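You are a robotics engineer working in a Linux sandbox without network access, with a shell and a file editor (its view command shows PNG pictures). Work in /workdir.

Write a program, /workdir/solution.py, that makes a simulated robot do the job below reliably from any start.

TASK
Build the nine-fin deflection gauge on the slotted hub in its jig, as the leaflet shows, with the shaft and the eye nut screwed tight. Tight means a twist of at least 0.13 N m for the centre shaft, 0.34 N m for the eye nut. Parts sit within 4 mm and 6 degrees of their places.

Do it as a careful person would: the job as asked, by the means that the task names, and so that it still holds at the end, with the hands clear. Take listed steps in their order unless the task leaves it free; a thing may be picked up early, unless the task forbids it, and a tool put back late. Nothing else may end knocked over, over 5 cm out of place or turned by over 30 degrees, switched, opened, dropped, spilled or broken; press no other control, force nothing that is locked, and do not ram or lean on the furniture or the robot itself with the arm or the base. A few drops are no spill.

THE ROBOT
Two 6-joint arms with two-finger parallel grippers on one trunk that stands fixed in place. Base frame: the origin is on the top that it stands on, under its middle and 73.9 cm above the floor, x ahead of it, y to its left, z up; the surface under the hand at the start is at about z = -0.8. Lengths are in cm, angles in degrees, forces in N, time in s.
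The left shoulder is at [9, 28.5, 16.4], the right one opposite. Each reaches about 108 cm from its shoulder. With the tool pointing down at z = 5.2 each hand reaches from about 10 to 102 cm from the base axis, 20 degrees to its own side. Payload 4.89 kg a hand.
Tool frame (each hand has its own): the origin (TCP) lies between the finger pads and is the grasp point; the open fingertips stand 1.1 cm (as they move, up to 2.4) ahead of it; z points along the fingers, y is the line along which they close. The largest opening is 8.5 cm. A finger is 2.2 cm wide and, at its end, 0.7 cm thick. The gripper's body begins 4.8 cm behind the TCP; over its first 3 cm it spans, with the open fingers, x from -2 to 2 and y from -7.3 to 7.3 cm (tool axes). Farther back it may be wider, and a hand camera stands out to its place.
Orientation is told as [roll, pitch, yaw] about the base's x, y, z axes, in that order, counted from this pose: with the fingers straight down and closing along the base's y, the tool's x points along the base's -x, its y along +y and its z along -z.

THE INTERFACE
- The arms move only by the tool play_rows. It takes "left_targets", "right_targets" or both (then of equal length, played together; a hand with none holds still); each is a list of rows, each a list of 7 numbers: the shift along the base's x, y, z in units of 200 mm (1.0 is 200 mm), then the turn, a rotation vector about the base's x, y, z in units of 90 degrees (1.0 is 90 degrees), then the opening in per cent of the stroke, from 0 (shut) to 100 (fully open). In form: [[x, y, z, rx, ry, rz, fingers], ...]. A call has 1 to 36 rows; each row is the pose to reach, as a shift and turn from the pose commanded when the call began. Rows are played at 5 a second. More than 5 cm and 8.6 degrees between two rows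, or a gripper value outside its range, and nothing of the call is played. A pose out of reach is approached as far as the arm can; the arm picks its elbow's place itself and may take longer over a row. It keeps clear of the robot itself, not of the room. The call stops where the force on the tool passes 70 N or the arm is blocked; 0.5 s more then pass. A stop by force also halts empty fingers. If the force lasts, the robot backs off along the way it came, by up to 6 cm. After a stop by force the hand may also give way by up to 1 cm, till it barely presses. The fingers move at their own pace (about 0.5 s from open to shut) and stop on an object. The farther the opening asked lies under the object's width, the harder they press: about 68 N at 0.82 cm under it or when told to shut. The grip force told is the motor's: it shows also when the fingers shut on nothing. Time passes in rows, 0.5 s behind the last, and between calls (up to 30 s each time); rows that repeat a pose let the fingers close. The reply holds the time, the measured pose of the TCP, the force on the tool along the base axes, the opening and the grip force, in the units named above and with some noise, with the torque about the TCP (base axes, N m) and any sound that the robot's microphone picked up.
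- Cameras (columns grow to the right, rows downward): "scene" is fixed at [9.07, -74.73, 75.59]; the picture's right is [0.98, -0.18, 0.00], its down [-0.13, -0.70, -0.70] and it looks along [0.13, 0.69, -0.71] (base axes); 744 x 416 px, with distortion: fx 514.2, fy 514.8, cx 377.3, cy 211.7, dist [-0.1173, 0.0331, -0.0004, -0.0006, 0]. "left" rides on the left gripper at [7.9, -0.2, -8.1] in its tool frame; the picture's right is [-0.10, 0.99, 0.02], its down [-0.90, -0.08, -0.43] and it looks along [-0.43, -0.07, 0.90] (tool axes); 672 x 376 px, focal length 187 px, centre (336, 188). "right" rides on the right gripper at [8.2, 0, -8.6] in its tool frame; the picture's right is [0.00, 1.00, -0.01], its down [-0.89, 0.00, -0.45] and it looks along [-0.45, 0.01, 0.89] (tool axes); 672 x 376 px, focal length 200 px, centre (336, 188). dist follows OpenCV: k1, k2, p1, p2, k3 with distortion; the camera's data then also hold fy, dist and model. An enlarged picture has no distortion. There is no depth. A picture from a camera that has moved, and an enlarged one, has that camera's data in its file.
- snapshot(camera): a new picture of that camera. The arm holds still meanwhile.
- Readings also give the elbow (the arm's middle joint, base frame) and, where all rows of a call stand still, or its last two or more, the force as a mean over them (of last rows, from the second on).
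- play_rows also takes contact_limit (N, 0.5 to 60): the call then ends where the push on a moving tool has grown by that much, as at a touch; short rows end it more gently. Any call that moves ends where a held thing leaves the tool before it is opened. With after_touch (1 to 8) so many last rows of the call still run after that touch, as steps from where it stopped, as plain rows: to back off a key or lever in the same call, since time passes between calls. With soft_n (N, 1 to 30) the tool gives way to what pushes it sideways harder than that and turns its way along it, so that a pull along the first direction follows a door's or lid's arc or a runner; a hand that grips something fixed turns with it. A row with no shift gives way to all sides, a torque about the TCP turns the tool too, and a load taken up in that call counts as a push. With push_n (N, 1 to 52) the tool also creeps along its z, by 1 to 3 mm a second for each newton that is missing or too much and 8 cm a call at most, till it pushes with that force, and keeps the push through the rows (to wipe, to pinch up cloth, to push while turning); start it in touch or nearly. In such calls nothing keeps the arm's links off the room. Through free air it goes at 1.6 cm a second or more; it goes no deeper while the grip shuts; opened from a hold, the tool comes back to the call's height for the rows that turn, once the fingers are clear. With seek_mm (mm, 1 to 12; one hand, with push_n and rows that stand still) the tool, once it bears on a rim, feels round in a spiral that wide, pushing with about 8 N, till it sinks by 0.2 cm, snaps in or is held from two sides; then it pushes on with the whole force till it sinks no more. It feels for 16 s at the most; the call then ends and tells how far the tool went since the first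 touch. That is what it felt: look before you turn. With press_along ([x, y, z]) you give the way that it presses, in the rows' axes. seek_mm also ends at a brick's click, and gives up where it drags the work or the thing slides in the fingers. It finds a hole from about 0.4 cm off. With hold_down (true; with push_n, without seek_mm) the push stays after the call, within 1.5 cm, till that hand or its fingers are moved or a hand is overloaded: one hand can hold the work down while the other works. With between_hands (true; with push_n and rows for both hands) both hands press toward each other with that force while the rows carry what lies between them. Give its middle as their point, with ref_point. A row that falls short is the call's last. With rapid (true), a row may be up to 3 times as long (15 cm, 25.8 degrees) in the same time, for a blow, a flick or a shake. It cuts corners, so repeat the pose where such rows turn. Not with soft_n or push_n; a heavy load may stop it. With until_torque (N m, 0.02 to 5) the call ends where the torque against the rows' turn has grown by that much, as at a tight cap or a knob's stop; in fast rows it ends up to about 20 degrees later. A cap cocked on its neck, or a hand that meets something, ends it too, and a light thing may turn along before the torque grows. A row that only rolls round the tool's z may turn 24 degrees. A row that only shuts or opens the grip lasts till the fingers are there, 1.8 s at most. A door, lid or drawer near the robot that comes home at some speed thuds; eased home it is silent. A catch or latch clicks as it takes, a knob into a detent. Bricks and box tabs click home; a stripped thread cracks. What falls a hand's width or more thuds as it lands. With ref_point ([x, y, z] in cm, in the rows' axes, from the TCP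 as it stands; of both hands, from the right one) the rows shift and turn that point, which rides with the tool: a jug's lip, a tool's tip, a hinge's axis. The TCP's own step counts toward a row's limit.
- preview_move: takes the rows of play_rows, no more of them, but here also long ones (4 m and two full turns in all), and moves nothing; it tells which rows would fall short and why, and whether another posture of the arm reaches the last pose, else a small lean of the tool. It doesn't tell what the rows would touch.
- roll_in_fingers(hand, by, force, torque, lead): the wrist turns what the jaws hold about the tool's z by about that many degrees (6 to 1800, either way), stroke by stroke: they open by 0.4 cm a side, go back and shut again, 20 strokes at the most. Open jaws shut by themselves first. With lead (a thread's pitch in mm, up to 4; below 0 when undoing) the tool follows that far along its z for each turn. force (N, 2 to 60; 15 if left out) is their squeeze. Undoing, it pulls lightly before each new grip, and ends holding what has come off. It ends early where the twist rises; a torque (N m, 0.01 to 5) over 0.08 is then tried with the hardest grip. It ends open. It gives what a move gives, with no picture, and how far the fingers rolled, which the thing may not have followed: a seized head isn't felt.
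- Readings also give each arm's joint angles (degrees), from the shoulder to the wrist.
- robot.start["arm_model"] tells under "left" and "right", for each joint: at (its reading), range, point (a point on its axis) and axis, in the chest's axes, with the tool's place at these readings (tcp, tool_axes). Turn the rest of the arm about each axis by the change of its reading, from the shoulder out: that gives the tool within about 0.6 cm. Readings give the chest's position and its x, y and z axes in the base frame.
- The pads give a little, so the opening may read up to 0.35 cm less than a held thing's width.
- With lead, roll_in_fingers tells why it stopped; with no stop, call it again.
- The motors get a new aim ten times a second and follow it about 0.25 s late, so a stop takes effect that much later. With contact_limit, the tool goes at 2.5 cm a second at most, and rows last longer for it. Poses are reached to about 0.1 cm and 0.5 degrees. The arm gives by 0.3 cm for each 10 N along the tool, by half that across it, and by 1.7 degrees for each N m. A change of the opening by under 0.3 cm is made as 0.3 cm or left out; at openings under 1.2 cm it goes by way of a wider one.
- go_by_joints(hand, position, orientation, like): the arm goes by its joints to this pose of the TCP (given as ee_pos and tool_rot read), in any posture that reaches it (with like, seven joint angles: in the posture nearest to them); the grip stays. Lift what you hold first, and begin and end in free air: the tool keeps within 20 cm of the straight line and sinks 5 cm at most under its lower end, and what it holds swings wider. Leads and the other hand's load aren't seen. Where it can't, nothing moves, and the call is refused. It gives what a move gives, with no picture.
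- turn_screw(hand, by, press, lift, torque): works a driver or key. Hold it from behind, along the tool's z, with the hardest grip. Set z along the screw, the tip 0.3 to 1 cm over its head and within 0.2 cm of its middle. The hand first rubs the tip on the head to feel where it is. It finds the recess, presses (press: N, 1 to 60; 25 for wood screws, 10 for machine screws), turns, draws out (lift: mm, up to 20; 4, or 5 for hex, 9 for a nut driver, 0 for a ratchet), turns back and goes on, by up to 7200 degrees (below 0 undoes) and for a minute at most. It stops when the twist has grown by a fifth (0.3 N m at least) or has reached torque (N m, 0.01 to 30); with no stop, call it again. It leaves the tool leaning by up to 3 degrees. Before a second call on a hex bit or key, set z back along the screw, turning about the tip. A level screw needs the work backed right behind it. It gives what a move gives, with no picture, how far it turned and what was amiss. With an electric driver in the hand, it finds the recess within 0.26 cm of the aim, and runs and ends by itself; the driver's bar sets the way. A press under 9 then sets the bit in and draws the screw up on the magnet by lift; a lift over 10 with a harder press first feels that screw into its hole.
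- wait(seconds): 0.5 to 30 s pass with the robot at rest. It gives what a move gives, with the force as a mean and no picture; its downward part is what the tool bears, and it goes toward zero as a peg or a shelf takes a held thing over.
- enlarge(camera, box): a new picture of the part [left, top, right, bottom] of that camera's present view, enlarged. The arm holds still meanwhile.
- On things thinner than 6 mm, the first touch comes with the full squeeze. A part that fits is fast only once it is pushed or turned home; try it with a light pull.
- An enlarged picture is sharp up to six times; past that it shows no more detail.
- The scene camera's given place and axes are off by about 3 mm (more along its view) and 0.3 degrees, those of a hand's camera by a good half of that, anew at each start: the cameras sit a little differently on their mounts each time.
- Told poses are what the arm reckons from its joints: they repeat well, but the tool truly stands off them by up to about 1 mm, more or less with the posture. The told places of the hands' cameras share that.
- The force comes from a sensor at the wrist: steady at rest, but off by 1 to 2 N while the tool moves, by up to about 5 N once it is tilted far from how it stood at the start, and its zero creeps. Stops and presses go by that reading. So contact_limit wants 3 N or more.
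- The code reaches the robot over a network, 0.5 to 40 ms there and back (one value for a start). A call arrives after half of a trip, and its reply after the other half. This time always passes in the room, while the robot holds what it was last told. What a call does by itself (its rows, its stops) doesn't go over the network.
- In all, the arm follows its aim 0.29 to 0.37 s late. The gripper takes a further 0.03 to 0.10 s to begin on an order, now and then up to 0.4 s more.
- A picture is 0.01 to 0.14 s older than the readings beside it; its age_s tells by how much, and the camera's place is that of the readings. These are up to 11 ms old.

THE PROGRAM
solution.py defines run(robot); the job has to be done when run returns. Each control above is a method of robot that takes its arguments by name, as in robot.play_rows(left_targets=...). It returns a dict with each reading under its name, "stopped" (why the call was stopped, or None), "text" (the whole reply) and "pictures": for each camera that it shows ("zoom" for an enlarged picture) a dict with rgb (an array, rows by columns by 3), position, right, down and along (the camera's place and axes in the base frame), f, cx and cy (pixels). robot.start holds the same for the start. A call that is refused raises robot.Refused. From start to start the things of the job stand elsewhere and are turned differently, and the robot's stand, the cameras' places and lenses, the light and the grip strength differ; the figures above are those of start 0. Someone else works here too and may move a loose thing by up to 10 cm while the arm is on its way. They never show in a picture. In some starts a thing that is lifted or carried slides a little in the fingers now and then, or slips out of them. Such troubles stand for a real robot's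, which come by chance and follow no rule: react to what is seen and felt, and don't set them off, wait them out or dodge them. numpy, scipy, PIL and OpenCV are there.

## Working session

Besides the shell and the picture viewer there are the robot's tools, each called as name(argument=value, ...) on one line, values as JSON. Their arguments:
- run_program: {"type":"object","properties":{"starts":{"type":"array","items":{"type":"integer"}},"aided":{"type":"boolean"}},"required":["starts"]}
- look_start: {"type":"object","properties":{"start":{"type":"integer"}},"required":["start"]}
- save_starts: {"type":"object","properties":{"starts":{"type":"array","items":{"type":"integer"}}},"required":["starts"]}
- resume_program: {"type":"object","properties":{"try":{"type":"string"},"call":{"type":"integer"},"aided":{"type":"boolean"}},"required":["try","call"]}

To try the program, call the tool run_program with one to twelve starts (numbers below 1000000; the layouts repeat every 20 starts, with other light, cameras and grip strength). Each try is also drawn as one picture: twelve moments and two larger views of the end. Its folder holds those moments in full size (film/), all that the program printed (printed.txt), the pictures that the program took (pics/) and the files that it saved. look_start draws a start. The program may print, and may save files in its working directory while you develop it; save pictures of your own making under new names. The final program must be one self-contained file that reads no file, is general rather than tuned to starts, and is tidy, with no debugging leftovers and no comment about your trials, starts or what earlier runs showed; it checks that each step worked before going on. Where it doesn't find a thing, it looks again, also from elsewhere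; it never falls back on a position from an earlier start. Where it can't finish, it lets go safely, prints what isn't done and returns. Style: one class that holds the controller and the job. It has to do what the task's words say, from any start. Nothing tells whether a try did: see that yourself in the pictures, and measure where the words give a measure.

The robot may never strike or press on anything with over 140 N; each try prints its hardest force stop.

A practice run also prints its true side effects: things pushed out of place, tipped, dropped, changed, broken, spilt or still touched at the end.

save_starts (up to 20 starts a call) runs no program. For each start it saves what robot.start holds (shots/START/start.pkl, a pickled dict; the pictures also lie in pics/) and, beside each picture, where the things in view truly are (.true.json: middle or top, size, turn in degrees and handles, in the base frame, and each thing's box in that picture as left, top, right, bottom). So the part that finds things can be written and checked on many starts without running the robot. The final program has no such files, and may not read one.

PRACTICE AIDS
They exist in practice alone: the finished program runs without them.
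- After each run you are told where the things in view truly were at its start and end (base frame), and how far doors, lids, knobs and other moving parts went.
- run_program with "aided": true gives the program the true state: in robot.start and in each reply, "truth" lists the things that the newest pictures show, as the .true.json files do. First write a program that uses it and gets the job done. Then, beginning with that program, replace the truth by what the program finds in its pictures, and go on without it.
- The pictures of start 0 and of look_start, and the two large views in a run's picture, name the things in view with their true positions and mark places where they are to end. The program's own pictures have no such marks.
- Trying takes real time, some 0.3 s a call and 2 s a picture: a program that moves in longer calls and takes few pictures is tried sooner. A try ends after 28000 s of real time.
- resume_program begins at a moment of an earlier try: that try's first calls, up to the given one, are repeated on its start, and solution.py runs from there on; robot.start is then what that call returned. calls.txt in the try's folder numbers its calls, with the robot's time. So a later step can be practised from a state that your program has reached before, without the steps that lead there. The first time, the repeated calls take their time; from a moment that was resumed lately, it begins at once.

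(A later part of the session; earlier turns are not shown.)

```bash
cd /workdir && cat dev/p3.py dev/p4.py
```

```text
# ---------------------------------------------------------------- the arms

HANDS = ('left', 'right')
OTHER = {'left': 'right', 'right': 'left'}
INWARD = {'left': -1, 'right': 1}
SHOULDER = {hand: np.array([6., -42. * INWARD[hand], 16.4]) for hand in HANDS}
UPPER_ARM, FOREARM, WRIST_ASIDE, WRIST_AHEAD, TOOL_LENGTH = 42.5, 39.2, 13.4, 10., 24.2
STROKE, ROW_SHIFT, ROW_TURN = 8.5, 4.4, 7.8
FINGERS_DOWN = np.diag([-1., 1., -1.])


def downward(yaw, tilt=0.):
    return turn(UP, yaw) @ turn(LEFT, tilt) @ FINGERS_DOWN


def fingertip(opening):
    """How far the fingertips stand ahead of the TCP."""
    return np.sqrt(5.7 ** 2 - (opening / 2 - .62) ** 2) - 3.3


def posture(hand, p, R):
    """Poses in the arm's own terms: azimuth, stretch, height, and the wrist's pitch, roll and spin."""
    wrist = p - TOOL_LENGTH * R[..., 2] - SHOULDER[hand]
    radius = np.maximum(norm(wrist[..., :2]), WRIST_ASIDE + .1)
    azimuth = bearing(wrist) - INWARD[hand] * np.degrees(np.arcsin(WRIST_ASIDE / radius))
    angles = Rotation.from_matrix(turn(UP, -azimuth) @ R @ FINGERS_DOWN).as_euler('YXZ', degrees=True)
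    return np.stack([wrap(azimuth), np.sqrt(radius ** 2 - WRIST_ASIDE ** 2), p[..., 2], *angles.T], -1)


def poses(hand, q):
    """The tool's places and axes for rows of postures."""
    R = turn(UP, q[:, 0]) @ Rotation.from_euler('YXZ', q[:, 3:], degrees=True).as_matrix() @ FINGERS_DOWN
    p = SHOULDER[hand] + q[:, 1:2] * heading(q[:, 0]) + WRIST_ASIDE * heading(q[:, 0] + 90 * INWARD[hand])
    return (p + TOOL_LENGTH * R[:, :, 2]) * LEVEL + q[:, 2:3] * UP, R


def wrist_in_plane(q):
    """How far ahead of and above the shoulder the forearm ends."""
    pitch, roll = np.radians(q[:, 3:5].T)
    return (q[:, 1] - WRIST_AHEAD * np.cos(pitch),
            q[:, 2] + TOOL_LENGTH * np.cos(pitch) * np.cos(roll) + WRIST_AHEAD * np.sin(pitch) - SHOULDER['left'][2])


def overreach(q):
    ahead, above = wrist_in_plane(q)
    return np.maximum(ahead - np.sqrt(np.maximum((UPPER_ARM + FOREARM - .7) ** 2 - above ** 2, 0)), 0)


def arm_angles(q):
    """The upper arm's lean and the elbow's bend."""
    ahead, above = wrist_in_plane(q)
    span = np.clip(np.hypot(ahead, above), 4, UPPER_ARM + FOREARM - 1e-6)
    lean = np.arctan2(ahead, above) - np.arccos((span ** 2 + UPPER_ARM ** 2 - FOREARM ** 2) / (2 * span * UPPER_ARM))
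    return np.degrees([lean, np.arccos((span ** 2 - UPPER_ARM ** 2 - FOREARM ** 2) / (2 * UPPER_ARM * FOREARM))])


def between(hand, start, end):
    """Rows of postures within reach from the start to the end, the last one twice."""
    def rows(count):
        q = np.linspace(start, end, count + 1)
        q[:, 1] -= overreach(q)
        return q
    p, R = poses(hand, rows(20))
    longest = max(norm(np.diff(p, axis=0)).max() / ROW_SHIFT, norm(turn_of(R[1:] @ R[:-1].mT)).max() / ROW_TURN)
    q = rows(int(20 * longest) + 1)
    return np.r_[q[1:], q[-1:]]


def through(hand, *corners):
    legs = [between(hand, a, b) for a, b in pairwise(corners) if abs(a - b).max() > 1e-6]
    return np.concatenate(legs or [corners[:1]])


def hand_balls(opening):
    """Balls that fill the fingers (first), the gripper and its camera, in the tool's axes."""
    tip, half = fingertip(opening), opening / 2
    finger = (.4, .4, .4), (.5, 1.2, .5), (.65, 2.2, .65), (.7, 3.3, .7), (1.4, 4.5, .7), (2.6, 5.1, .7), (4.1, 5.7, .7)
    fingers = [(x * (1.1 - r), y * (half + out), tip - back, r) for x, y, (out, back, r) in product((1, -1), (1, -1), finger)]
    links = [(0, y * across, z, 2) for y, (across, z) in
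             product((1, -1), ((2.9 + .6 * half, tip - 7.4), (4.2 + .25 * half, -7), (1.5, -6.8), (4.3, -9.5)))]
    body = [(0, 0, -12, 4), (0, 0, -15, 4.4), (0, 0, -19, 4.2), (0, 0, -24.2, 4.5),
            (8.2, 0, -9, 2.1), (5.5, 0, -12, 2), (-4.3, 0, -12.5, 2.2)]
    return np.array(fingers + links + body)


FINGERS, HAND, LOWER_ARM, TRUNK = np.s_[:, :28], np.s_[:, :47], np.s_[:, :53], np.s_[:, 53:]
MAST = np.array([(0, 0, 1, 6), (0, 0, 8, 6)] + [(2 - z / 5, 0, z, 3.) for z in range(14, 100, 4)])
STAND = np.r_[MAST, [(6, y, z, 7.) for y in (42, -42) for z in (2, 9, 16)]]


def arm_balls(hand, q, opening, load=np.zeros((0, 4))):
    """For rows of postures, balls that fill the arm from the fingertips to the shoulder, and its load."""
    p, R = poses(hand, q)
    out, aside = heading(q[:, 0]), heading(q[:, 0] + 90 * INWARD[hand])
    ahead, above = wrist_in_plane(q)
    lean = np.radians(arm_angles(q)[0])[:, None]
    wrist = SHOULDER[hand] + ahead[:, None] * out + above[:, None] * UP
    upper = UPPER_ARM * (np.sin(lean) * out + np.cos(lean) * UP)
    elbow = SHOULDER[hand] + upper
    links = ([((wrist + WRIST_ASIDE * aside + p - TOOL_LENGTH * R[:, :, 2]) / 2, 4.2)]
             + [(wrist + d * aside, 5) for d in (WRIST_ASIDE, 6.5, -.5)]
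             + [(wrist + t * (elbow - wrist), 4.2) for t in np.arange(1, 7) / 7]
             + [(elbow + d * aside, 6) for d in (2.7, 14.5)]
             + [(SHOULDER[hand] + 13.8 * aside + t * upper, 5.2) for t in np.arange(1, 6) / 6]
             + [(SHOULDER[hand] + d * aside, 6) for d in (6, 11, 15.8)])
    links = np.stack([np.c_[centre, np.full(len(q), r)] for centre, r in links], 1)

    def carried(balls):
        return np.concatenate([p[:, None] + balls[:, :3] @ R.mT,
                               np.broadcast_to(balls[:, 3:], (len(q), len(balls), 1))], 2)
    return np.concatenate([carried(hand_balls(opening)), links], 1), carried(load)


def gaps(balls, others):
    """For each ball, the gap to the nearest of the others."""
    squares = (balls[..., :3] ** 2).sum(-1)[..., None] + (others[:, :3] ** 2).sum(1) - 2 * balls[..., :3] @ others[:, :3].T
    return (np.sqrt(abs(squares)) - others[:, 3]).min(-1) - balls[..., 3]


# ---------------------------------------------------------------- the room

CEILING = 34
CYLINDERS = {'hub': [(5.6, -6.3, 0), (1.6, 0, .7), (.5, 0, 2.2)],
             'shaft': [(1.3, 0, 11.6), (.75, 11.6, 16.8)], 'cap': [(5.6, 0, 2.4), (1.6, 0, 4.1)],
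             'washer': [(1.75, 0, .5)], 'collar': [(2.05, 0, .9)], 'nut': [(1.4, 0, 1.4)]}
BOXES = {'fin': [((0, -.3, 0), (2.3, .3, 14.3)), ((0, -.3, 2.2), (5.15, .3, 12.1))],
         'rack': [((-3.2, -2.8, -.8), (5.4, 2.8, 0)), ((-2.1, -2.15, -.8), (4.35, 2.15, 1.85))],
         'nut': [((-2.3, -.5, 1.4), (2.3, .5, 5.9))],
         'board': [((-12.3, -3.43, 0), (12.3, 3.43, BOARD_HEIGHT)), ((-9.6, -.6, 0), (9.6, .6, 2.55))],
         'jig': [((-5.2, -7.4, 0), (5.2, 7.4, 1.5))]}


def block_gap(excess):
    return norm(np.maximum(excess, 0)) + np.minimum(excess.max(-1), 0)


def thing_gaps(balls, parts):
    """For each ball, the gap to the nearest of these things, if that is under 6 cm."""
    flat = balls.reshape(-1, 4)
    gap = np.full(len(flat), 6.)
    for part in parts:
        near = np.flatnonzero(norm(flat[:, :3] - part.p) < 26 + flat[:, 3])
        q = (flat[near, :3] - part.p) @ part.R
        excesses = [np.c_[norm(q[:, :2]) - r * part.size[0], np.maximum(low * part.size[2] - q[:, 2], q[:, 2] - high * part.size[2])]
                    for r, low, high in CYLINDERS.get(part.kind, ())]
        excesses += [np.maximum(low * part.size - q, q - high * part.size) for low, high in BOXES.get(part.kind, ())]
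        for excess in excesses:
            gap[near] = np.minimum(gap[near], block_gap(excess) - flat[near, 3])
    return gap.reshape(balls.shape[:-1])


def hulls(part):
    """The corners of the blocks that enclose the thing."""
    rim = heading(np.arange(12) * 30.)
    return ([at(part, np.concatenate([r * rim + z * UP for z in ends])) for r, *ends in CYLINDERS.get(part.kind, ())]
            + [at(part, list(product(*zip(*box)))) for box in BOXES.get(part.kind, ())])


def bare_wood(view, z):
    """The pixels that have the colour of the bench top."""
    red, green, blue = cv2.split(np.log(blur(view.rgb.astype(np.float32), .8) + 3))
    hues = red - blue, green - (red + blue) / 2
    middle = np.array([5, -40, z]), (45, 80), 1
    valid = from_above(view, view.unblocked, *middle) > 0
    counts, *edges = np.histogram2d(*[from_above(view, hue, *middle)[valid] for hue in hues], 80, ((.1, 1.7), (-.4, .4)))
    cell = np.unravel_index(blur(counts, 2.5).argmax(), counts.shape)
    warm, tint = (hue - edge[i:i + 2].mean() for hue, edge, i in zip(hues, edges, cell))
    mask = ((warm > -.16) & (warm < .22) & (abs(tint) < .08)).astype(np.uint8)
    return cv2.morphologyEx(cv2.medianBlur(mask, 3), cv2.MORPH_OPEN, np.ones((5, 5))) * view.unblocked


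def room_map(views, z, parts):
    """From each 1 cm cell the distance to anything unknown, below zero inside it.

    Something stands wherever the views show neither bare wood nor a known thing, and it is taken
    to reach up as far as no view sees the wood through it.  Beyond the bench it counts as a wall.
    """
    floor, cells = CORNER + z * UP, EXTENT[:2]
    clear, covered = np.zeros(EXTENT[::-1], np.uint8), np.zeros(cells[::-1], np.uint8)
    for view in views:
        other = view.unblocked * (1 - view.wood)
        for corners in (corners for part in parts for corners in hulls(part)):
            pixels = cv2.convexHull(np.clip(project(view, corners), -9999, 9999).round().astype(np.int32))
            cv2.polylines(cv2.fillConvexPoly(other, pixels, 0), [pixels], True, 0, 5)
        covered += from_above(view, other, floor, cells, 1)
        for level in range(min(CEILING, int(view.eye[2] - z - 3))):
            clear[level] += from_above(view, view.wood, floor + level * UP, cells, 1)
    x, y = np.meshgrid(*(CORNER[i] + np.arange(cells[i]) for i in (0, 1)))
    foot = (covered >= 3 + 3 * clear[0].astype(int)) & (x > np.where(abs(abs(y) - 42) < 11, 17, 8))
    foot = ndimage.binary_opening(foot, np.ones((3, 3)))
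    near, taken = ndimage.binary_dilation(foot), np.zeros(clear.shape, bool)
    taken[0] = foot
    for level in range(1, CEILING):
        taken[level] = ndimage.binary_dilation(taken[level - 1]) & (near if level < 22 else foot) & (clear[level] == 0)
    if len(wood := np.argwhere(ndimage.binary_opening(clear[0] > covered, np.ones((7, 7))))):
        bench = cv2.fillConvexPoly(np.zeros_like(covered), cv2.convexHull(wood[:, ::-1].astype(np.int32)), 1)
        taken |= foot & (bench == 0)
    distance = ndimage.distance_transform_edt(~taken) - ndimage.distance_transform_edt(taken)
    return Record(floor=floor, distance=distance.astype(np.float32))


def room_gaps(room, balls):
    cell = np.moveaxis(balls[..., 2::-1] - room.floor[::-1], -1, 0)
    return ndimage.map_coordinates(room.distance, cell, order=1, mode='nearest') - balls[..., 3]
# ---------------------------------------------------------------- how the parts rest and are held

# name, seat on the hub, depth of the fit, likeness beyond doubt
PARTS = {kind: Record(name=name, seat=np.array(seat), depth=depth, plain=plain) for kind, name, seat, depth, plain in (
    ('shaft', 'centre shaft', (0, 0, 1.3), .85, .4),
    ('fin', 'fin', (2.16, 0, -TAB_HEIGHT), TAB_HEIGHT, .4),
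    ('cap', 'nose cap', (0, 0, 10.83), 6.7, .4),
    ('washer', 'brass washer', (0, 0, 14.92), 2.6, .52),
    ('collar', 'red collar', (0, 0, 15.42), 2.1, .58),
    ('nut', 'eye nut', (0, 0, 16.92), .75, .55))}
ORDER = ['shaft'] + 9 * ['fin'] + ['cap', 'washer', 'collar', 'nut']
THREADED = ('shaft', 'nut')
CAP_TOP = HUB_HEIGHT + 13.15
ALL_ROUND = 5

# a point to grip at, how far the fingertips go past it, and how wide the part is there
STANDING = {'shaft': ((0, 0, 11.6), -.35, 1.49), 'fin': ((2.37, 0, FIN_HEIGHT), 3.65, .53), 'cap': ((0, 0, 2.4), -.12, 3.2),
            'washer': ((0, 0, 0), 0, 3.44), 'collar': ((0, 0, 0), -.05, 4.1), 'nut': ((0, 0, EYE_HEIGHT), 1.15, .97)}
LYING = {'shaft': [((0, 0, z), .8, 2.55) for z in (5.5, 8, 2.5)],
         'fin': [((FIN_WIDTH / 2, 0, z), .3, FIN_WIDTH) for z in (7.13, 5, 9.26)] + [((1.12, 0, .2), .3, 2.25)],
         'nut': [((0, 0, EYE_HEIGHT), .8, 4.57)]}


def middle_of(part):
    return at(part, DRAWINGS[part.kind].box.mean(0))


def radius_of(part):
    return norm(np.ptp(DRAWINGS[part.kind].box, axis=0) * part.size) / 2


def top_of(part):
    return at(part, DRAWINGS[part.kind].box)[:, 2].max()


def lies(part):
    return part.kind in LYING and part.R[2, 2] < .8


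def upright(part):
    return part.R[2, 2] > .997


def flat(part):
    return np.ptp(at(part, DRAWINGS[part.kind].box)[:, 2]) < 1.3


def beyond_doubt(part):
    """The likeness above which a sighting of this part is no chance."""
    return PARTS[part.kind].plain + lies(part) * {'fin': .28, 'shaft': .12}.get(part.kind, 0)


def end_for_end(fin):
    return thing('fin', at(fin, FIN_HEIGHT * UP), fin.R * (1, -1, -1), fin.size)


def leanings(part, most):
    """The part and, as a fin has play in a slot, that fin leaning to either side."""
    leans = np.arange(-most, most + .1, .75) if part.kind == 'fin' and not lies(part) else [0.]
    return [moved(part, R=turn(part.R[:, 0], lean)) for lean in leans]


def tiltings(part, most):
    """The part, tilted by up to this much to every side about the point where it is gripped."""
    pivot = at(part, STANDING[part.kind][0])
    return [moved(part, (R - AXES) @ (part.p - pivot), R) for R in turn(lattice(most, most / 3))]


def attitudes(kind, size, bench):
    """Sets of guesses at how the part rests, the likeliest first, each with the heights of its clearest edges."""
    wide, _, tall = size

    def standing(foot, edges, step=360):
        z = bench + foot * tall
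        return [thing(kind, z * UP, R, size) for R in turn(UP, np.arange(0., 360, step))], z + np.array(edges) * tall

    def lying(height, rise, edge, step):
        axes = heading(np.arange(0., 360, step)) + np.tan(np.radians(rise)) * UP
        return [thing(kind, (bench + height) * UP, frame(z, np.cross(UP, z)), size) for z in axes], [bench + edge]

    if kind == 'fin':
        return [standing(RACK_FLOOR, (FIN_HEIGHT - TAB_HEIGHT, FIN_HEIGHT), 7.5), lying(.27 * wide, 0, .4, 4)]
    if kind == 'shaft':
        first, *others = (standing(foot, (11.6, 15.3, SHAFT_HEIGHT)) for foot in (BOARD_HEIGHT, 0, HUB_HEIGHT + 1))
        return [first, lying(1.28 * wide, 0, 1.2, 4), *others]
    if kind == 'nut':
        return [lying(1.35 * wide, -11.5, .8, 15), lying(1.25 * wide + BOARD_HEIGHT * tall, -25, 1.1, 15),
                lying(1.37 * wide, 5, 1.5, 15)] + [standing(foot, (1.4, EYE_HEIGHT + EYE_RADIUS), 15) for foot in (0, BOARD_HEIGHT, CAP_TOP)]
    edges = {'cap': (1.85, 4.1), 'washer': (.4,), 'collar': (.7,)}[kind]
    return [standing(foot, edges) for foot in (0, BOARD_HEIGHT, RACK_HEIGHT, CAP_TOP)]


def nearest_pieces(views, part, margin, count=8):
    middle = middle_of(part)
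    showing = [view for view in views if shown(view, project(view, middle), -60)]
    return cut(sorted(showing, key=lambda view: norm(view.eye - middle))[:count], part, margin)


def neighbours(part, others):
    return [other for other in others if norm(middle_of(other) - middle_of(part)) < 16]


def core_of(part):
    return at(part, EYE_HEIGHT * UP) if part.kind == 'nut' else middle_of(part)


def overlaps(part, others):
    """Whether the part would share its room with one of the others, or be a ring that hovers over a ring."""
    core = core_of(part)
    return any(norm((core_of(other) - core) * (1, 1, .4)) < 2 if {part.kind, other.kind} <= {'washer', 'collar', 'nut'} else
               thing_gaps(np.r_[core, 0], [other]) < (part.kind == 'fin' and (upright(part) or other.kind == 'fin'))
               for other in others)


def cocked(seat):
    """The ways in which a part may jam askew on the way into its seat."""
    if seat.kind != 'fin':
        return tiltings(moved(seat, .6 * UP), 9)
    return [moved(seat, np.interp(tilt, (5, 9, 18), (0, .95, 1.65)) * UP, turn(seat.R[:, 1], tilt)) for tilt in np.arange(-4., 19)]


def seen_on(seat, views, others, askew=False):
    """The part as the views show it on or just over this seat, and its likeness there."""
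    pieces, others = cut(views, seat, .5 + 2 * askew), neighbours(seat, others)
    guesses = [moved(seat, z * UP) for z in np.arange(-.4, 2.1, .2)] + leanings(seat, 3) + askew * cocked(seat)
    start = search(guesses, pieces, lattice(.16, .08), .08, others)
    seen = fit(start, pieces, np.array([.1, .1, .3, 1, 1, 3]) * (1 + askew), .2 * (1 + askew), others)
    return seen, likeness(seen, pieces, others=others)[0]


def sightings(views, kind, size, bench, known, seats):
    """Batches of parts that the views may show, each with its likeness as a share of one beyond doubt.

    Views from all round one place also show a part that has come to rest askew.
    """
    def refined(guesses, askew, plain=0.):
        for guess in [guess for guess in guesses if not overlaps(guess, known)][:24]:
            pieces, near = nearest_pieces(views, guess, .5), neighbours(guess, known * askew)
            if askew:
                guess = guess if kind == 'fin' else search(tiltings(guess, 15), pieces, lattice(.3, .3), .3)
                part = fit(guess, pieces, [.5, .5, .5, 6, 6, 6], .5, near)
            else:
                part = fit(guess, pieces, [.5, .5, .2, 0, 0, 5 * (kind in LYING)], .3)
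            if kind == 'fin' and part.R[2, 2] < 0:
                part = end_for_end(part)
            if not overlaps(part, known):
                yield part, likeness(part, pieces, others=near)[0] / max(plain, beyond_doubt(part))

    all_round = len(views) == ALL_ROUND
    if kind == 'fin' and all_round:
        in_slots = [seen_on(seat, views, known, askew=True) for seat in seats if not overlaps(seat, known)]
        yield [*((fin, score / .5) for fin, score in in_slots), *refined(fallen_fins(views, size, bench, known), True, .6)]
    for guesses, heights in attitudes(kind, size, bench):
        yield refined(candidates(views, guesses, heights, 6 + 2 * ORDER.count(kind)), all_round and kind in ('shaft', 'cap', 'nut'))


def likeliest(batches, count, phantoms, least):
    """Up to so many of the sighted parts whose share is above the least; false sightings count against a place."""
    scored, found = [], []
    for batch in batches:
        scored += [(share - .15 * sum(overlaps(part, [old]) for old in phantoms if old.kind == part.kind), part)
                   for part, share in batch]
        found, sure = [], 0
        for score, part in sorted(scored, key=lambda pair: -pair[0]):
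            if score > least and len(found) < count and not overlaps(part, found):
                found.append(part)
                sure += score > 1
        if sure == count:
            break
    return found


def stature(views, fins, bench):
    """The parts' size in height, by the fins that stand in their racks."""
    fins = [moved(fin, (bench + RACK_FLOOR * fin.size[2] - fin.p[2]) * UP) for fin in fins]
    return np.median([fit(fin, nearest_pieces(views, fin, .5), [.3, .3, 0, 0, 0, 3, 0, .04]).size[2] for fin in fins])


def find_fixtures(views, hub, bench):
    """The jig's foot, and the parts board if the views show it."""
    guesses = [thing('jig', hub.p * LEVEL + bench * UP, R @ hub.R, hub.size) for R in turn(UP, np.arange(9) * 40.)]
    jig = search(guesses, nearest_pieces(views, guesses[0], 3), lattice(.2, .2), .3, [hub])
    guesses = [thing('board', bench * UP, R, hub.size) for R in turn(UP, np.arange(0., 180, 2))]
    fixtures, best = [jig], .4
    for guess in candidates(views, guesses, [bench + BOARD_HEIGHT * hub.size[2]], 12):
        if all(norm((guess.p - shoulder) * LEVEL) > 12 for shoulder in SHOULDER.values()):
            pieces, along = nearest_pieces(views, guess, 3), np.outer(np.arange(-3, 3, .15), guess.R[:, 0])
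            board = fit(search([guess], pieces, along, .15), pieces, [.5, .5, 0, 0, 0, 2])
            if (score := likeness(board, pieces)[0]) > best:
                fixtures, best = [jig, board], score
    return fixtures


def measure(part, views, others, reach):
    """The part where these close views show it, and its likeness there."""
    pieces = cut(views, part, reach)
    others = neighbours(part, others)
    spin = 5 * (lies(part) or part.kind in ('fin', 'nut'))
    guesses = [moved(guess, middle_of(part) - middle_of(guess)) for guess in leanings(part, 4.5)]
    start = search(guesses, pieces, lattice(reach, .12), .12, others)
    free = fit(start, pieces, [.5, .5, .3, 4, 4, spin], .35, others)
    score = likeness(free, pieces, others=others)[0]
    if free.R[2, 2] > .99:
        plumb = thing(part.kind, part.p, frame(UP, part.R[:, 0]), part.size)
        plumb = fit(moved(plumb, middle_of(free) - middle_of(plumb)), pieces, [.5, .5, .3, 0, 0, spin], .25, others)
        if (plumb_score := likeness(plumb, pieces, others=others)[0]) > score - .04:
            return plumb, plumb_score
    return free, score


def sighted(part, views, axes, slack):
    """A held part as these views show it, given how far it may be off along these axes."""
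    pieces = cut(views, part, .4)
    seen = fit(search([part], pieces, lattice(.3, .1) @ axes.T, .1), pieces, slack, .3, axes=axes)
    return seen if likeness(seen, pieces)[0] > .3 else part


def holding(part, spot, R, back, floor=-99.):
    """The grasp of this spot by a tool that comes from the back, its fingertips staying above the floor."""
    point, depth, width = at(part, spot[0]), spot[1], spot[2] * part.size[0]
    lean = R[:, 0] @ back
    tips = point + np.clip(4 * lean, -.7, .7) * R[:, 0] + (.4 * abs(lean) - depth) * back
    raised = max(floor + 1.1 * abs(R[2, 0]) + (width / 2 + .7) * abs(R[2, 1]) - tips[2], 0)
    tips = tips + raised * back
    rise = ((at(part, DRAWINGS[part.kind].box) - tips) @ back).max() + 1.1 * abs(lean) + 2.5
    p = tips - fingertip(width) * R[:, 2]
    return Record(part=part, p=p, R=R, back=back, hover=p + rise * back, width=width, opening=width + 1.7,
                  shallow=max(raised - .7 * abs(lean) - .17, 0))


def holds(part):
    """Where the part can be taken: the part, the spot and its rank, the side to come from and the camera's side."""
    if not lies(part):
        yield part, STANDING[part.kind], 0, part.R[:, 2], part.R[:, 0]
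    elif part.kind == 'fin':
        for fin in (part, end_for_end(part)):
            edge, face, _ = (fin.R * np.sign(fin.R[2])).T
            if edge[2] > .4:
                for rank, z in enumerate((7.13, 5)):
                    yield fin, ((FIN_WIDTH * (fin.R[2, 0] > 0), 0, z), 1.6, .53), rank, edge, -fin.R[:, 2]
            rolls = (0, min(edge[2], .25))[:1 + int(edge[2] > .05)] if face[2] > .4 else ()
            for (rank, (point, depth, width)), roll in product(enumerate(LYING['fin']), rolls):
                yield fin, (point, depth + roll * width / 2, width), rank + 4 * roll, unit(face + roll * edge), -fin.R[:, 2]
    else:
        across = part.R[:, 0] if part.kind == 'nut' and abs(part.R[2, 0]) > .1 else unit(np.cross(UP, part.R[:, 2]))
        yield from ((part, spot, rank, unit(UP - across * across[2]), -part.R[:, 2]) for rank, spot in enumerate(LYING[part.kind]))


def grasps(part, bench):
    """The ways to take the part from where it rests, each with its own awkwardness.

    A lying part is taken so that its top stays free for the other hand.
    """
    tilts, yaws = (0, 10, 20, 30), {0: 0, 180: .3} if part.kind in ('fin', 'nut') else dict.fromkeys(range(0, 360, 10), 0)
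    if lies(part):
        tilts, yaws = {'nut': ((0, 10, 20, 30, 42), {0: 0, 15: .2, -15: .2, 30: .7, -30: .7, 180: 2, 152: 2.7, -152: 2.7}),
                       'shaft': ((0, 10, 20, 35, 50), {0: 0, 180: 2}), 'fin': ((0, 20, 35, 50), {0: 0, 180: .3})}[part.kind]
    ways = []
    for (taken, spot, rank, back, ahead), yaw, tilt in product(holds(part), yaws, tilts + tuple(-tilt for tilt in tilts[1:])):
        way = holding(taken, spot, turn(back, yaw) @ frame(-back, ahead) @ turn(LEFT, tilt), back, bench)
        way.cost = .3 * rank + yaws[yaw] + abs(tilt) / 40 + (tilt / max(tilts)) ** 2
        over_top = max(-way.R[:, 2] @ taken.R[:, 2], 0) * lies(part)
        if over_top < (.1 if part.kind == 'fin' else .4):
            way.cost += 6 * over_top + 15 * way.shallow * (part.kind == 'fin')
            way.opening -= .7 * (lies(part) and part.kind != 'nut')
            ways.append(way)
    return ways


def difference(way, other):
    """How unlike two grasps are; from about 1 on they have little in common."""
    return np.hypot(norm(turn_of(way.R @ other.R.T)) / 25, norm(way.p - other.p) / 3)


def free_spot(load):
    """Where a second hand takes a part that is held lying: by its top, away from the nearer finger."""
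    point, depth, width = STANDING[load.kind]
    return point + .7 * load.R[0, 0] * np.sign(load.R[0, 2]) * AHEAD * (load.kind == 'nut'), depth, width


def in_tool(part, p, R):
    return thing(part.kind, (part.p - p) @ R, R.T @ part.R, part.size)


def carrying(load, goal):
    """The tool's pose that brings its load to the goal."""
    R = goal.R @ load.R.T
    return goal.p - R @ load.p, R


def load_balls(load, sag):
    """Balls in the tool's axes that fill the load, also where it would be after sliding this far."""
    rows = {'fin': [(x, 0, z, 1) for x, end, count in ((1, .8, 6), (4.2, 3.3, 4)) for z in np.linspace(end, FIN_HEIGHT - end, count)],
            'shaft': [(0, 0, z, 1.4) for z in range(1, 16, 2)], 'nut': [(0, 0, 1, 1.6), (0, 0, EYE_HEIGHT, 2.3)],
            'cap': [(*(4.3 * heading(a) + 1.2 * UP), 1.4) for a in np.arange(12) * 30.]}.get(load.kind, [(0, 0, 1, 2)])
    balls = np.c_[at(load, np.array(rows)[:, :3]), np.array(rows)[:, 3]]
    return np.r_[balls, balls + (0, 0, sag, 0)]
```

```bash
cd /workdir && sed -n 1,400p dev/p5.py
```

```text
# ---------------------------------------------------------------- the controller and the job

PARKED = np.array([0., 10, 72, 0, 0, 0])
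SURVEY = ((0, 22), (0, 34), (25, 44), (42, 52), (62, 40), (25, 26))
SURVEY_YAWS = (0., 70., -50.)
CALIBRATION = ((-135, 20, 0), (-45, 20, 0), (45, 20, 0), (135, 20, 0), (90, 38, 0), (90, 27, 22), (-90, 27, 22), (-90, 38, 0))
# how much of the shift and of the wrist's turn is done at a route's middle corner, and how far that bulges out
DETOURS = ((.5, .5, 0), (0, 1, 0), (1, 0, 0), (.5, .5, 10), (.5, .5, -10))
COLLISION, SAG = 4, 3
NO_BALLS = np.zeros((0, 4))
SHAFT_TORQUE, NUT_TORQUE, THREAD_LEAD, THREAD_TRAVEL = .25, .5, .15, .6
ATTEMPTS = 10


class GaugeBuilder:
    """A step that fails raises RuntimeError and is tried again; LookupError ends the job."""

    def __init__(self, robot):
        self.robot, self.now = robot, dict(robot.start)
        self.opening = dict.fromkeys(HANDS, STROKE)
        self.load, self.gripped = dict.fromkeys(HANDS), dict.fromkeys(HANDS)
        self.snags = {hand: [] for hand in HANDS}
        self.error = {hand: np.zeros(9) for hand in HANDS}
        self.camera = {}
        for hand in HANDS:
            p, R = self.pose(hand)
            camera = self.camera[hand] = view_of(robot.start['pictures'][hand], hand, R)
            camera.eye, camera.axes = (camera.eye - p) @ R, R.T @ camera.axes
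        self.bench, self.size = -.5, np.ones(3)
        self.built, self.loose, self.fixtures, self.phantoms = [], [], [], []
        self.overviews, self.tried_grasps, self.missed_seats = [], [], []
        self.searches = cycle((SURVEY_YAWS[0], None, *SURVEY_YAWS[1:]))
        self.room = room_map([], self.bench, [])
        self.origin = self.missed_at = None

    # ------------------------------------------------------------ readings and plain moves

    def call(self, control, **arguments):
        reply = getattr(self.robot, control)(**arguments)
        self.now.update(reply)
        for hand in HANDS:
            if self.load[hand] and self.width(hand) < .55 * self.gripped[hand]:
                self.missed_at, self.load[hand] = self.pose(hand)[0], None
                raise RuntimeError('it slipped out of the fingers')
        return reply

    def pose(self, hand):
        R = Rotation.from_euler('xyz', self.now[hand + '_tool_rot'], degrees=True).as_matrix() @ FINGERS_DOWN
        return self.now[hand + '_ee_pos'] + self.error[hand][6:], R

    def posture(self, hand):
        return posture(hand, *self.pose(hand))

    def width(self, hand):
        return self.now[hand + '_grip_width']

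    def held(self, hand):
        (p, R), load = self.pose(hand), self.load[hand]
        return thing(load.kind, p + R @ load.p, R @ load.R, load.size)

    def force_at_rest(self, hand):
        return np.array(self.call('wait', seconds=.5)[hand + '_contact_force'])

    def play(self, hand, places, turns, **options):
        """Moves the tool through these poses; tells why it stopped short, if it did."""
        while len(places):
            p, R = self.pose(hand)
            swings = turn_of(turns[:36] @ R.T)
            count = np.r_[norm(swings) > 150, True].argmax()
            rows = np.c_[(places[:count] - p) / 20, swings[:count] / 90, np.full(count, 100 * self.opening[hand] / STROKE)]
            if stopped := self.call('play_rows', **{hand + '_targets': rows.tolist()}, **options)['stopped']:
                return stopped
            if norm(self.pose(hand)[0] - places[count - 1]) > .7:
                raise RuntimeError("the arm didn't get there")
            places, turns = places[count:], turns[count:]
        return None

    def glide(self, hand, p, R=None, pace=ROW_SHIFT, **options):
        """A straight move."""
        start, axes = self.pose(hand)
        swing = np.zeros(3) if R is None else turn_of(R @ axes.T)
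        count = int(max(norm(p - start) / pace, norm(swing) / ROW_TURN)) + 1
        share = np.arange(1, count + 1) / count
        return self.play(hand, start + np.outer(share, p - start), turn(swing, share) @ axes, **options)

    def shift(self, hand, step, **options):
        return self.glide(hand, self.pose(hand)[0] + step, **options)

    def roll(self, hand, angle, sink=0., about=None, **options):
        """Turns the tool clockwise about an upright axis, by default its own."""
        p, R = self.pose(hand)
        about, count = p if about is None else about, int(abs(angle) / ROW_TURN) + 1
        share = np.arange(1, count + 1) / count
        swings = turn(UP, -share * angle)
        return self.play(hand, about + swings @ (p - about) - np.outer(share, sink * UP), swings @ R, **options)

    def grip(self, hand, opening):
        self.opening[hand] = min(opening, STROKE)
        self.shift(hand, 0.)

    # ------------------------------------------------------------ keeping clear

    def crowding(self, hand, q, opening, load=NO_BALLS, spare=None, beside=None, finger_room=.5):
        """For rows of postures, how near the arm comes to anything: 0 is well clear, 1 about touching."""
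        arm, load = arm_balls(hand, q, opening, load)
        if beside is None:
            beside = arm_balls(OTHER[hand], PARKED[None], STROKE)[0][0]
        balls = np.concatenate([arm, load], 1)
        gap = thing_gaps(balls, [part for part in self.built + self.loose + self.fixtures if part is not spare])
        above = balls[..., 2] - balls[..., 3] - self.bench
        above[FINGERS] += 1
        gap = np.minimum(np.minimum(gap, above), gaps(balls, beside) - 2)
        gap[LOWER_ARM] = np.minimum(gap[LOWER_ARM], gaps(arm[LOWER_ARM], STAND))
        gap[:, :arm.shape[1]] = np.minimum(gap[:, :arm.shape[1]], gaps(arm, MAST) - 1)
        own = norm(arm[HAND][:, :, None, :3] - arm[TRUNK][:, None, :, :3]) - arm[TRUNK][:, None, :, 3]
        gap[HAND] = np.minimum(gap[HAND], own.min(2) - arm[HAND][..., 3] - 2.5)
        wanted = np.full(gap.shape, 2.)
        wanted[FINGERS] = finger_room
        known = np.clip(1 - gap / wanted, 0, 1) ** 2 + 6 * np.maximum(-gap, 0)
        unknown = np.maximum(2.5 - room_gaps(self.room, balls), 0) ** 1.5 / 8
        beyond = (overreach(q) > .01) | (np.hypot(*wrist_in_plane(q)) < 15.8) | (abs(q[:, 5]) > 171) | (abs(q[:, 4]) > 62)
        snagged = sum(2 * np.exp(-norm((q - snag) / (12, 6, 6, 20, 20, 60)) ** 2) for snag in self.snags[hand])
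        return known.max(1) + unknown.max(1) + snagged + 50 * beyond

    def approach_cost(self, hand, p, R, opening, rises=(0, 4, 9, 15), **options):
        """For each pose, the crowding on coming straight down to it."""
        q = posture(hand, p, R)[:, None] + np.outer(rises, (0, 0, 1, 0, 0, 0))
        return self.crowding(hand, q.reshape(-1, 6), opening, **options).reshape(len(p), -1).max(1)

    def arm(self, hand):
        return arm_balls(hand, self.posture(hand)[None], self.width(hand))[0][0]

    def route(self, hand, goal):
        """Rows of postures to the goal: up, across and down, as low and as straight as is clear."""
        start = self.posture(hand)
        load = load_balls(self.load[hand], SAG) if self.load[hand] else NO_BALLS
        crowding = partial(self.crowding, hand, opening=max(self.width(hand), self.opening[hand]),
                           beside=self.arm(OTHER[hand]))
        given, options = crowding(np.array([start, goal])).max(), []
        lowest = min((max if self.load[hand] else min)(start[2], goal[2]), 45)
        for (shifted, turned, bulge), height in product(DETOURS, np.arange(lowest, 60, 2.5)):
            ends = np.array([start, goal])
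            ends[:, 2] = np.maximum(ends[:, 2], height)
            corner = ends[0] + np.repeat([shifted, turned], 3) * (ends[1] - ends[0]) + (0, bulge, 0, 0, 0, 0)
            straight = (shifted, turned, bulge) == DETOURS[0]
            across = through(hand, *ends) if straight else through(hand, ends[0], corner, ends[1])
            up, down = through(hand, start, ends[0]), through(hand, ends[1], goal)
            worst = max(crowding(across, load=load, finger_room=2).max(), crowding(np.r_[up, down]).max() - given)
            options.append((worst + height / 200 + .15 * (not straight), np.r_[up, across, down]))
            if worst < .01:
                break
        cost, q = min(options, key=lambda option: option[0])
        if cost > COLLISION + given:
            raise RuntimeError('there is no clear way')
        return q

    def travel(self, hand, goal):
        """Goes to a posture, feeling its way where the room isn't known to be clear or a missing part may be.

        Where the arm is held up, it backs off, and the spot is shunned from then on.
        """
        q, load = self.route(hand, goal), self.load[hand]
        arm, carried = arm_balls(hand, q, self.width(hand), load_balls(load, SAG) if load else NO_BALLS)
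        low = np.concatenate([arm[HAND], carried], 1)[..., 2].min(1) < self.bench + CAP_TOP * self.size[2] + 4
        rising = np.diff(q[:, 2], append=0) > .01
        doubtful = (room_gaps(self.room, arm[HAND]).min(1) < 0) | (low & ~rising & any(map(self.lacking, PARTS)))
        try:
            for slowly, rows in groupby(range(len(q)), ndimage.binary_dilation(doubtful).item):
                if self.play(hand, *poses(hand, q[list(rows)]), **({'contact_limit': 12} if slowly else {})):
                    raise RuntimeError('the arm was stopped on its way')
        except (RuntimeError, self.robot.Refused):
            if self.load[hand] is load:
                row = norm(q - self.posture(hand)).argmin()
                self.snags[hand].append(q[min(row + 1, len(q) - 1)])
                self.glide(hand, *(path[max(row - 1, 0)] for path in poses(hand, q)), pace=1)
            raise

    def go(self, hand, p, R):
        self.travel(hand, posture(hand, p, R))

    def parked(self, hand):
        return abs(self.posture(hand) - PARKED).max() < 2

    def park(self, hand):
        if not self.parked(hand):
            self.travel(hand, PARKED)

    def make_ready(self):
        """Lifts both hands, brings a backward-reaching arm round, and parks them."""
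        for hand in HANDS:
            self.shift(hand, max(43 - self.pose(hand)[0][2], 0) * UP)
        for hand in sorted(HANDS, key=lambda hand: self.posture(hand)[0] * INWARD[hand]):
            first = self.now[hand + '_joint angles'][0]
            q = np.array([[first * INWARD[hand], 12, 60, 0, 0, 0]])
            if abs(wrap(q[0, 0] - self.posture(hand)[0])) > 10:
                lean, bend = arm_angles(q)[:, 0].tolist()
                self.call('go_by_joints', hand=hand, position=poses(hand, q)[0][0].tolist(),
                          orientation=[0, 0, first * INWARD[hand]], like=[first, lean, 0, bend, lean + bend, 90, 0])
            self.park(hand)

    # ------------------------------------------------------------ looking

    def picture(self, hand, box=None):
        if box is None:
            picture = self.call('snapshot', camera=hand)['pictures'][hand]
        else:
            picture = self.call('enlarge', camera=hand, box=[float(edge) for edge in box])['pictures']['zoom']
        view = view_of(picture, hand, self.pose(hand)[1])
        remount(view, self.error[hand])
        balls = np.concatenate([self.arm('left'), self.arm('right'), STAND])
        view.blind = balls[norm(balls[:, :3] - view.eye) > balls[:, 3] + 1]
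        view.unblocked = unblocked(view)
        return view

    def zoom(self, hand, points, margin):
        """An enlarged picture that shows these points and this much round them."""
        camera, (p, R) = self.camera[hand], self.pose(hand)
        points, full = (points - p) @ R, np.array(camera.rgb.shape[1::-1])
        pixels, spare = project(camera, points), margin * camera.f / norm(points - camera.eye)[:, None]
        low, high = (pixels - spare).min(0), (pixels + spare).max(0)
        half = full / 2 * np.clip(((high - low) / full).max(), 1 / 6, 1 / 1.5)
        centre = np.clip((low + high) / 2, half, full - half)
        return self.picture(hand, np.r_[centre - half, centre + half])

    def look_at(self, hand, part, margin=2.):
        return self.zoom(hand, at(part, DRAWINGS[part.kind].box), margin)

    def overview(self, hand):
        view = self.picture(hand)
        view.wood = bare_wood(view, self.bench)
        self.overviews.append(view)

    def map_room(self):
        self.room = room_map(self.overviews, self.bench, self.built + self.loose + self.fixtures)

    def survey(self, yaw=0.):
        """Views of the whole bench from high above."""
        views, self.overviews = [], []
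        for hand in HANDS:
            self.park(OTHER[hand])
            self.opening[hand] = STROKE
            for azimuth, stretch in SURVEY:
                self.travel(hand, np.array([azimuth * INWARD[hand], stretch, 40, 0, 0, (yaw - azimuth) * INWARD[hand]]))
                self.overview(hand)
                views += [self.picture(hand, (207, top, 465, top + 144)) for top in (0, 90, 170)[:2 + (stretch > 30)]]
        return views

    def stand_off(self, hand, point, sights, nearest=14., spare=None):
        """Brings the camera where it sees the point from another side than along these sight lines."""
        self.park(OTHER[hand])
        now, options = self.posture(hand), []
        R = np.array([downward(yaw, tilt) for yaw in np.arange(0., 360, 30) for tilt in (0., 14.)])
        for distance in nearest + np.array([0, 7, 14, 22]):
            p = point - distance * R[:, :, 2]
            q, line = posture(hand, p, R), self.camera[hand].eye - distance * UP
            beam = np.c_[distance * UP + np.outer(np.arange(5, 20, 2), unit(line)), np.zeros(8)]
            cost = (2 * self.crowding(hand, q, STROKE, finger_room=2) + distance / 80 + abs(q[:, 5] - now[5]) / 900
                    + np.minimum(self.crowding(hand, q, STROKE, beam, spare), 1) / 2)
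            for sight in sights:
                cost += np.exp(-(norm(R @ unit(line) - unit(sight)) / .4) ** 2)
            options.append((cost.min(), q[cost.argmin()]))
        self.opening[hand] = STROKE
        self.travel(hand, min(options, key=lambda option: option[0])[1])

    def calibrate(self, hand, hub):
        """Learns how this hand's camera sits from all-round views of the hub; gives the hub and the views."""
        self.park(OTHER[hand])
        azimuth, views = posture(hand, hub.p, FINGERS_DOWN)[0], []
        for yaw, distance, tilt in CALIBRATION:
            R = downward(azimuth + yaw, tilt)
            q = posture(hand, hub.p - distance * R[:, 2], R)
            if self.crowding(hand, q[None], STROKE)[0] < 1:
                self.travel(hand, q)
                views.append(self.zoom(hand, hub.p[None], 7))
        self.error[hand], hub = calibration(views, hub, self.error[hand])
        return hub, views

    def find_hub(self):
        """Finds the hub, and by it the cameras' errors, the bench's height and the parts' size."""
        for yaw in SURVEY_YAWS:
            views = self.survey(yaw)
            self.map_room()
            for guess in hub_candidates(views)[:1]:
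                guesses = [thing('hub', guess.p, guess.R, (wide, wide, 1)) for wide in np.arange(.8, 1.12, .03)]
                hub = search(guesses, nearest_pieces(views, guess, 2, 3), lattice(1.4, .2), .2)
                try:
                    (right, close), (left, _) = (self.calibrate(hand, hub) for hand in HANDS[::-1])
                except RuntimeError:
                    continue
                hub = thing('hub', (left.p + right.p) / 2, right.R, (left.size + right.size) / 2)
                hub.size[2] = (right.p[2] - bench_height(close, right.p - HUB_HEIGHT * UP, 1.6)) / HUB_HEIGHT
                self.error['left'][6:], self.error['right'][6:] = hub.p - left.p, hub.p - right.p
                self.built, self.size, self.bench = [hub], hub.size, hub.p[2] - HUB_HEIGHT * hub.size[2]
                for view in views + self.overviews:
                    remount(view, self.error[view.hand])
                return views
        raise LookupError("the slotted hub isn't to be seen")

    def lacking(self, kind):
        return ORDER.count(kind) - sum(part.kind == kind for part in (*self.built, *self.loose, *self.load.values()) if part)

    def take_stock(self, views, least=.6):
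        """Looks in these views for every part whose place isn't known."""
        for kind in ('cap', 'collar', 'shaft', 'fin', 'nut', 'washer'):
            if self.lacking(kind):
                batches = sightings(views, kind, self.size, self.bench, self.built + self.loose, self.free_seats(kind))
                for part in likeliest(batches, self.lacking(kind), self.phantoms, least):
                    self.loose.append(part)
                    if kind == 'fin' and upright(part) and part.p[2] < self.bench + RACK_HEIGHT / 2:
                        self.fixtures.append(thing('rack', part.p, frame(UP, part.R[:, 0]), part.size))

    def nearer_hand(self, point):
        return min(HANDS, key=lambda hand: abs(norm((point - SHOULDER[hand]) * LEVEL) - 42))

    def look_round(self, place):
        """Views of the bench round a place, from all sides."""
        point, views = place * LEVEL + (self.bench + 4) * UP, []
        hand = self.nearer_hand(point)
        for _ in range(ALL_ROUND):
            self.stand_off(hand, point, [view.eye - point for view in views], 32)
            views.append(self.zoom(hand, point[None], 19))
        return views

    def search_further(self):
        """Looks for the missing parts in another way each time: over the whole bench, or round the gauge."""
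        if (yaw := next(self.searches)) is None:
            self.take_stock(self.look_round(self.built[0].p), .8)
        else:
            self.take_stock(self.survey(yaw))
            self.map_room()

    def locate(self, kind):
        """The part of this kind to take next; looks again, and from elsewhere, if none is known."""
        if self.missed_at is not None:
            place, self.missed_at = self.missed_at, None
            self.take_stock(self.look_round(place), .92)
        searched = 0
        while not (parts := [part for part in self.loose if part.kind == kind]):
            if searched > len(SURVEY_YAWS):
                raise LookupError(f'no {PARTS[kind].name} is to be seen within reach')
            self.search_further()
            searched += 1
        return min(parts, key=self.precedence)

    def precedence(self, part):
        """A fallen part goes first where the fingers get at it freely, and otherwise last."""
        tries = len(self.tries_at(part))
        if part.kind == 'fin' and not upright(part):
            tries += -1.5 if any(way.crowding < 1.3 for way in self.grasps_in_reach(part)) else 5
        return tries, norm(part.p - self.built[0].p)

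    def tries_at(self, part):
        return [way for way in self.tried_grasps if way.part.kind == part.kind and norm(middle_of(way.part) - middle_of(part)) < 2]

    def give_up(self, part, why):
        """Stops believing in a part, so that it is looked for anew."""
        self.loose = [other for other in self.loose if other is not part]
        self.phantoms.append(part)
        raise RuntimeError(why)

    def examine(self, part, views, reach):
        """Measures a loose part anew, and gives it up if the newest view doesn't show it there."""
        loose = [other for other in self.loose if other is not part]
        seen, score = measure(part, views, self.built + loose, reach)
        latest = likeness(seen, cut(views[-1:], seen, .5), lattice(.2, .1), self.built + loose).max()
        if score < .8 * beyond_doubt(seen) or latest < .5 * score:
            self.missed_at = part.p
            self.give_up(part, "it isn't where it seemed to be")
        self.loose = loose + [seen]
        return seen

    # ------------------------------------------------------------ handling

    def free_seats(self, kind):
        hub = self.built[0]
        seats = [thing(kind, hub.p + R @ (PARTS[kind].seat * hub.size), R, hub.size)
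                 for R in turn(UP, np.arange(9) * 40.) @ hub.R]
        return [seat for seat in seats if not any(part.kind == kind and norm(part.p - seat.p) < .7 for part in self.built)]

    def best_seat(self, hand, load):
        """The cost and the place of the best seat; slots that are awkward for the other hand go first."""
        seats = self.free_seats(load.kind)
        p, R = map(np.array, zip(*(carrying(load, seat) for seat in seats)))
        cost = self.approach_cost(hand, p, R, STANDING[load.kind][2], rises=(1, 4, 8), finger_room=.2)
        if load.kind == 'fin':
            cost += [COLLISION * overlaps(seat, self.loose) + overlaps(seat, self.missed_seats) for seat in seats]
            cost -= abs(posture(OTHER[hand], p, R)[:, 5]) / 2000
        else:
            cost += abs(posture(hand, p, R)[:, 5] - (90 if load.kind == 'nut' else .5 * self.posture(hand)[5])) / 500
        return cost.min(), seats[cost.argmin()]

    def grasps_in_reach(self, part):
        for hand in HANDS:
            for opening, (*ways,) in groupby(grasps(part, self.bench), lambda way: way.opening):
                p, R = np.array([way.p for way in ways]), np.array([way.R for way in ways])
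                for way, q, crowding in zip(ways, posture(hand, p, R), self.approach_cost(hand, p, R, opening, spare=part)):
                    way.hand, way.crowding = hand, crowding
                    way.cost += crowding + abs(q[5]) / 1500 + (q[1] / 110) ** 2
                    if crowding < COLLISION:
                        yield way
```

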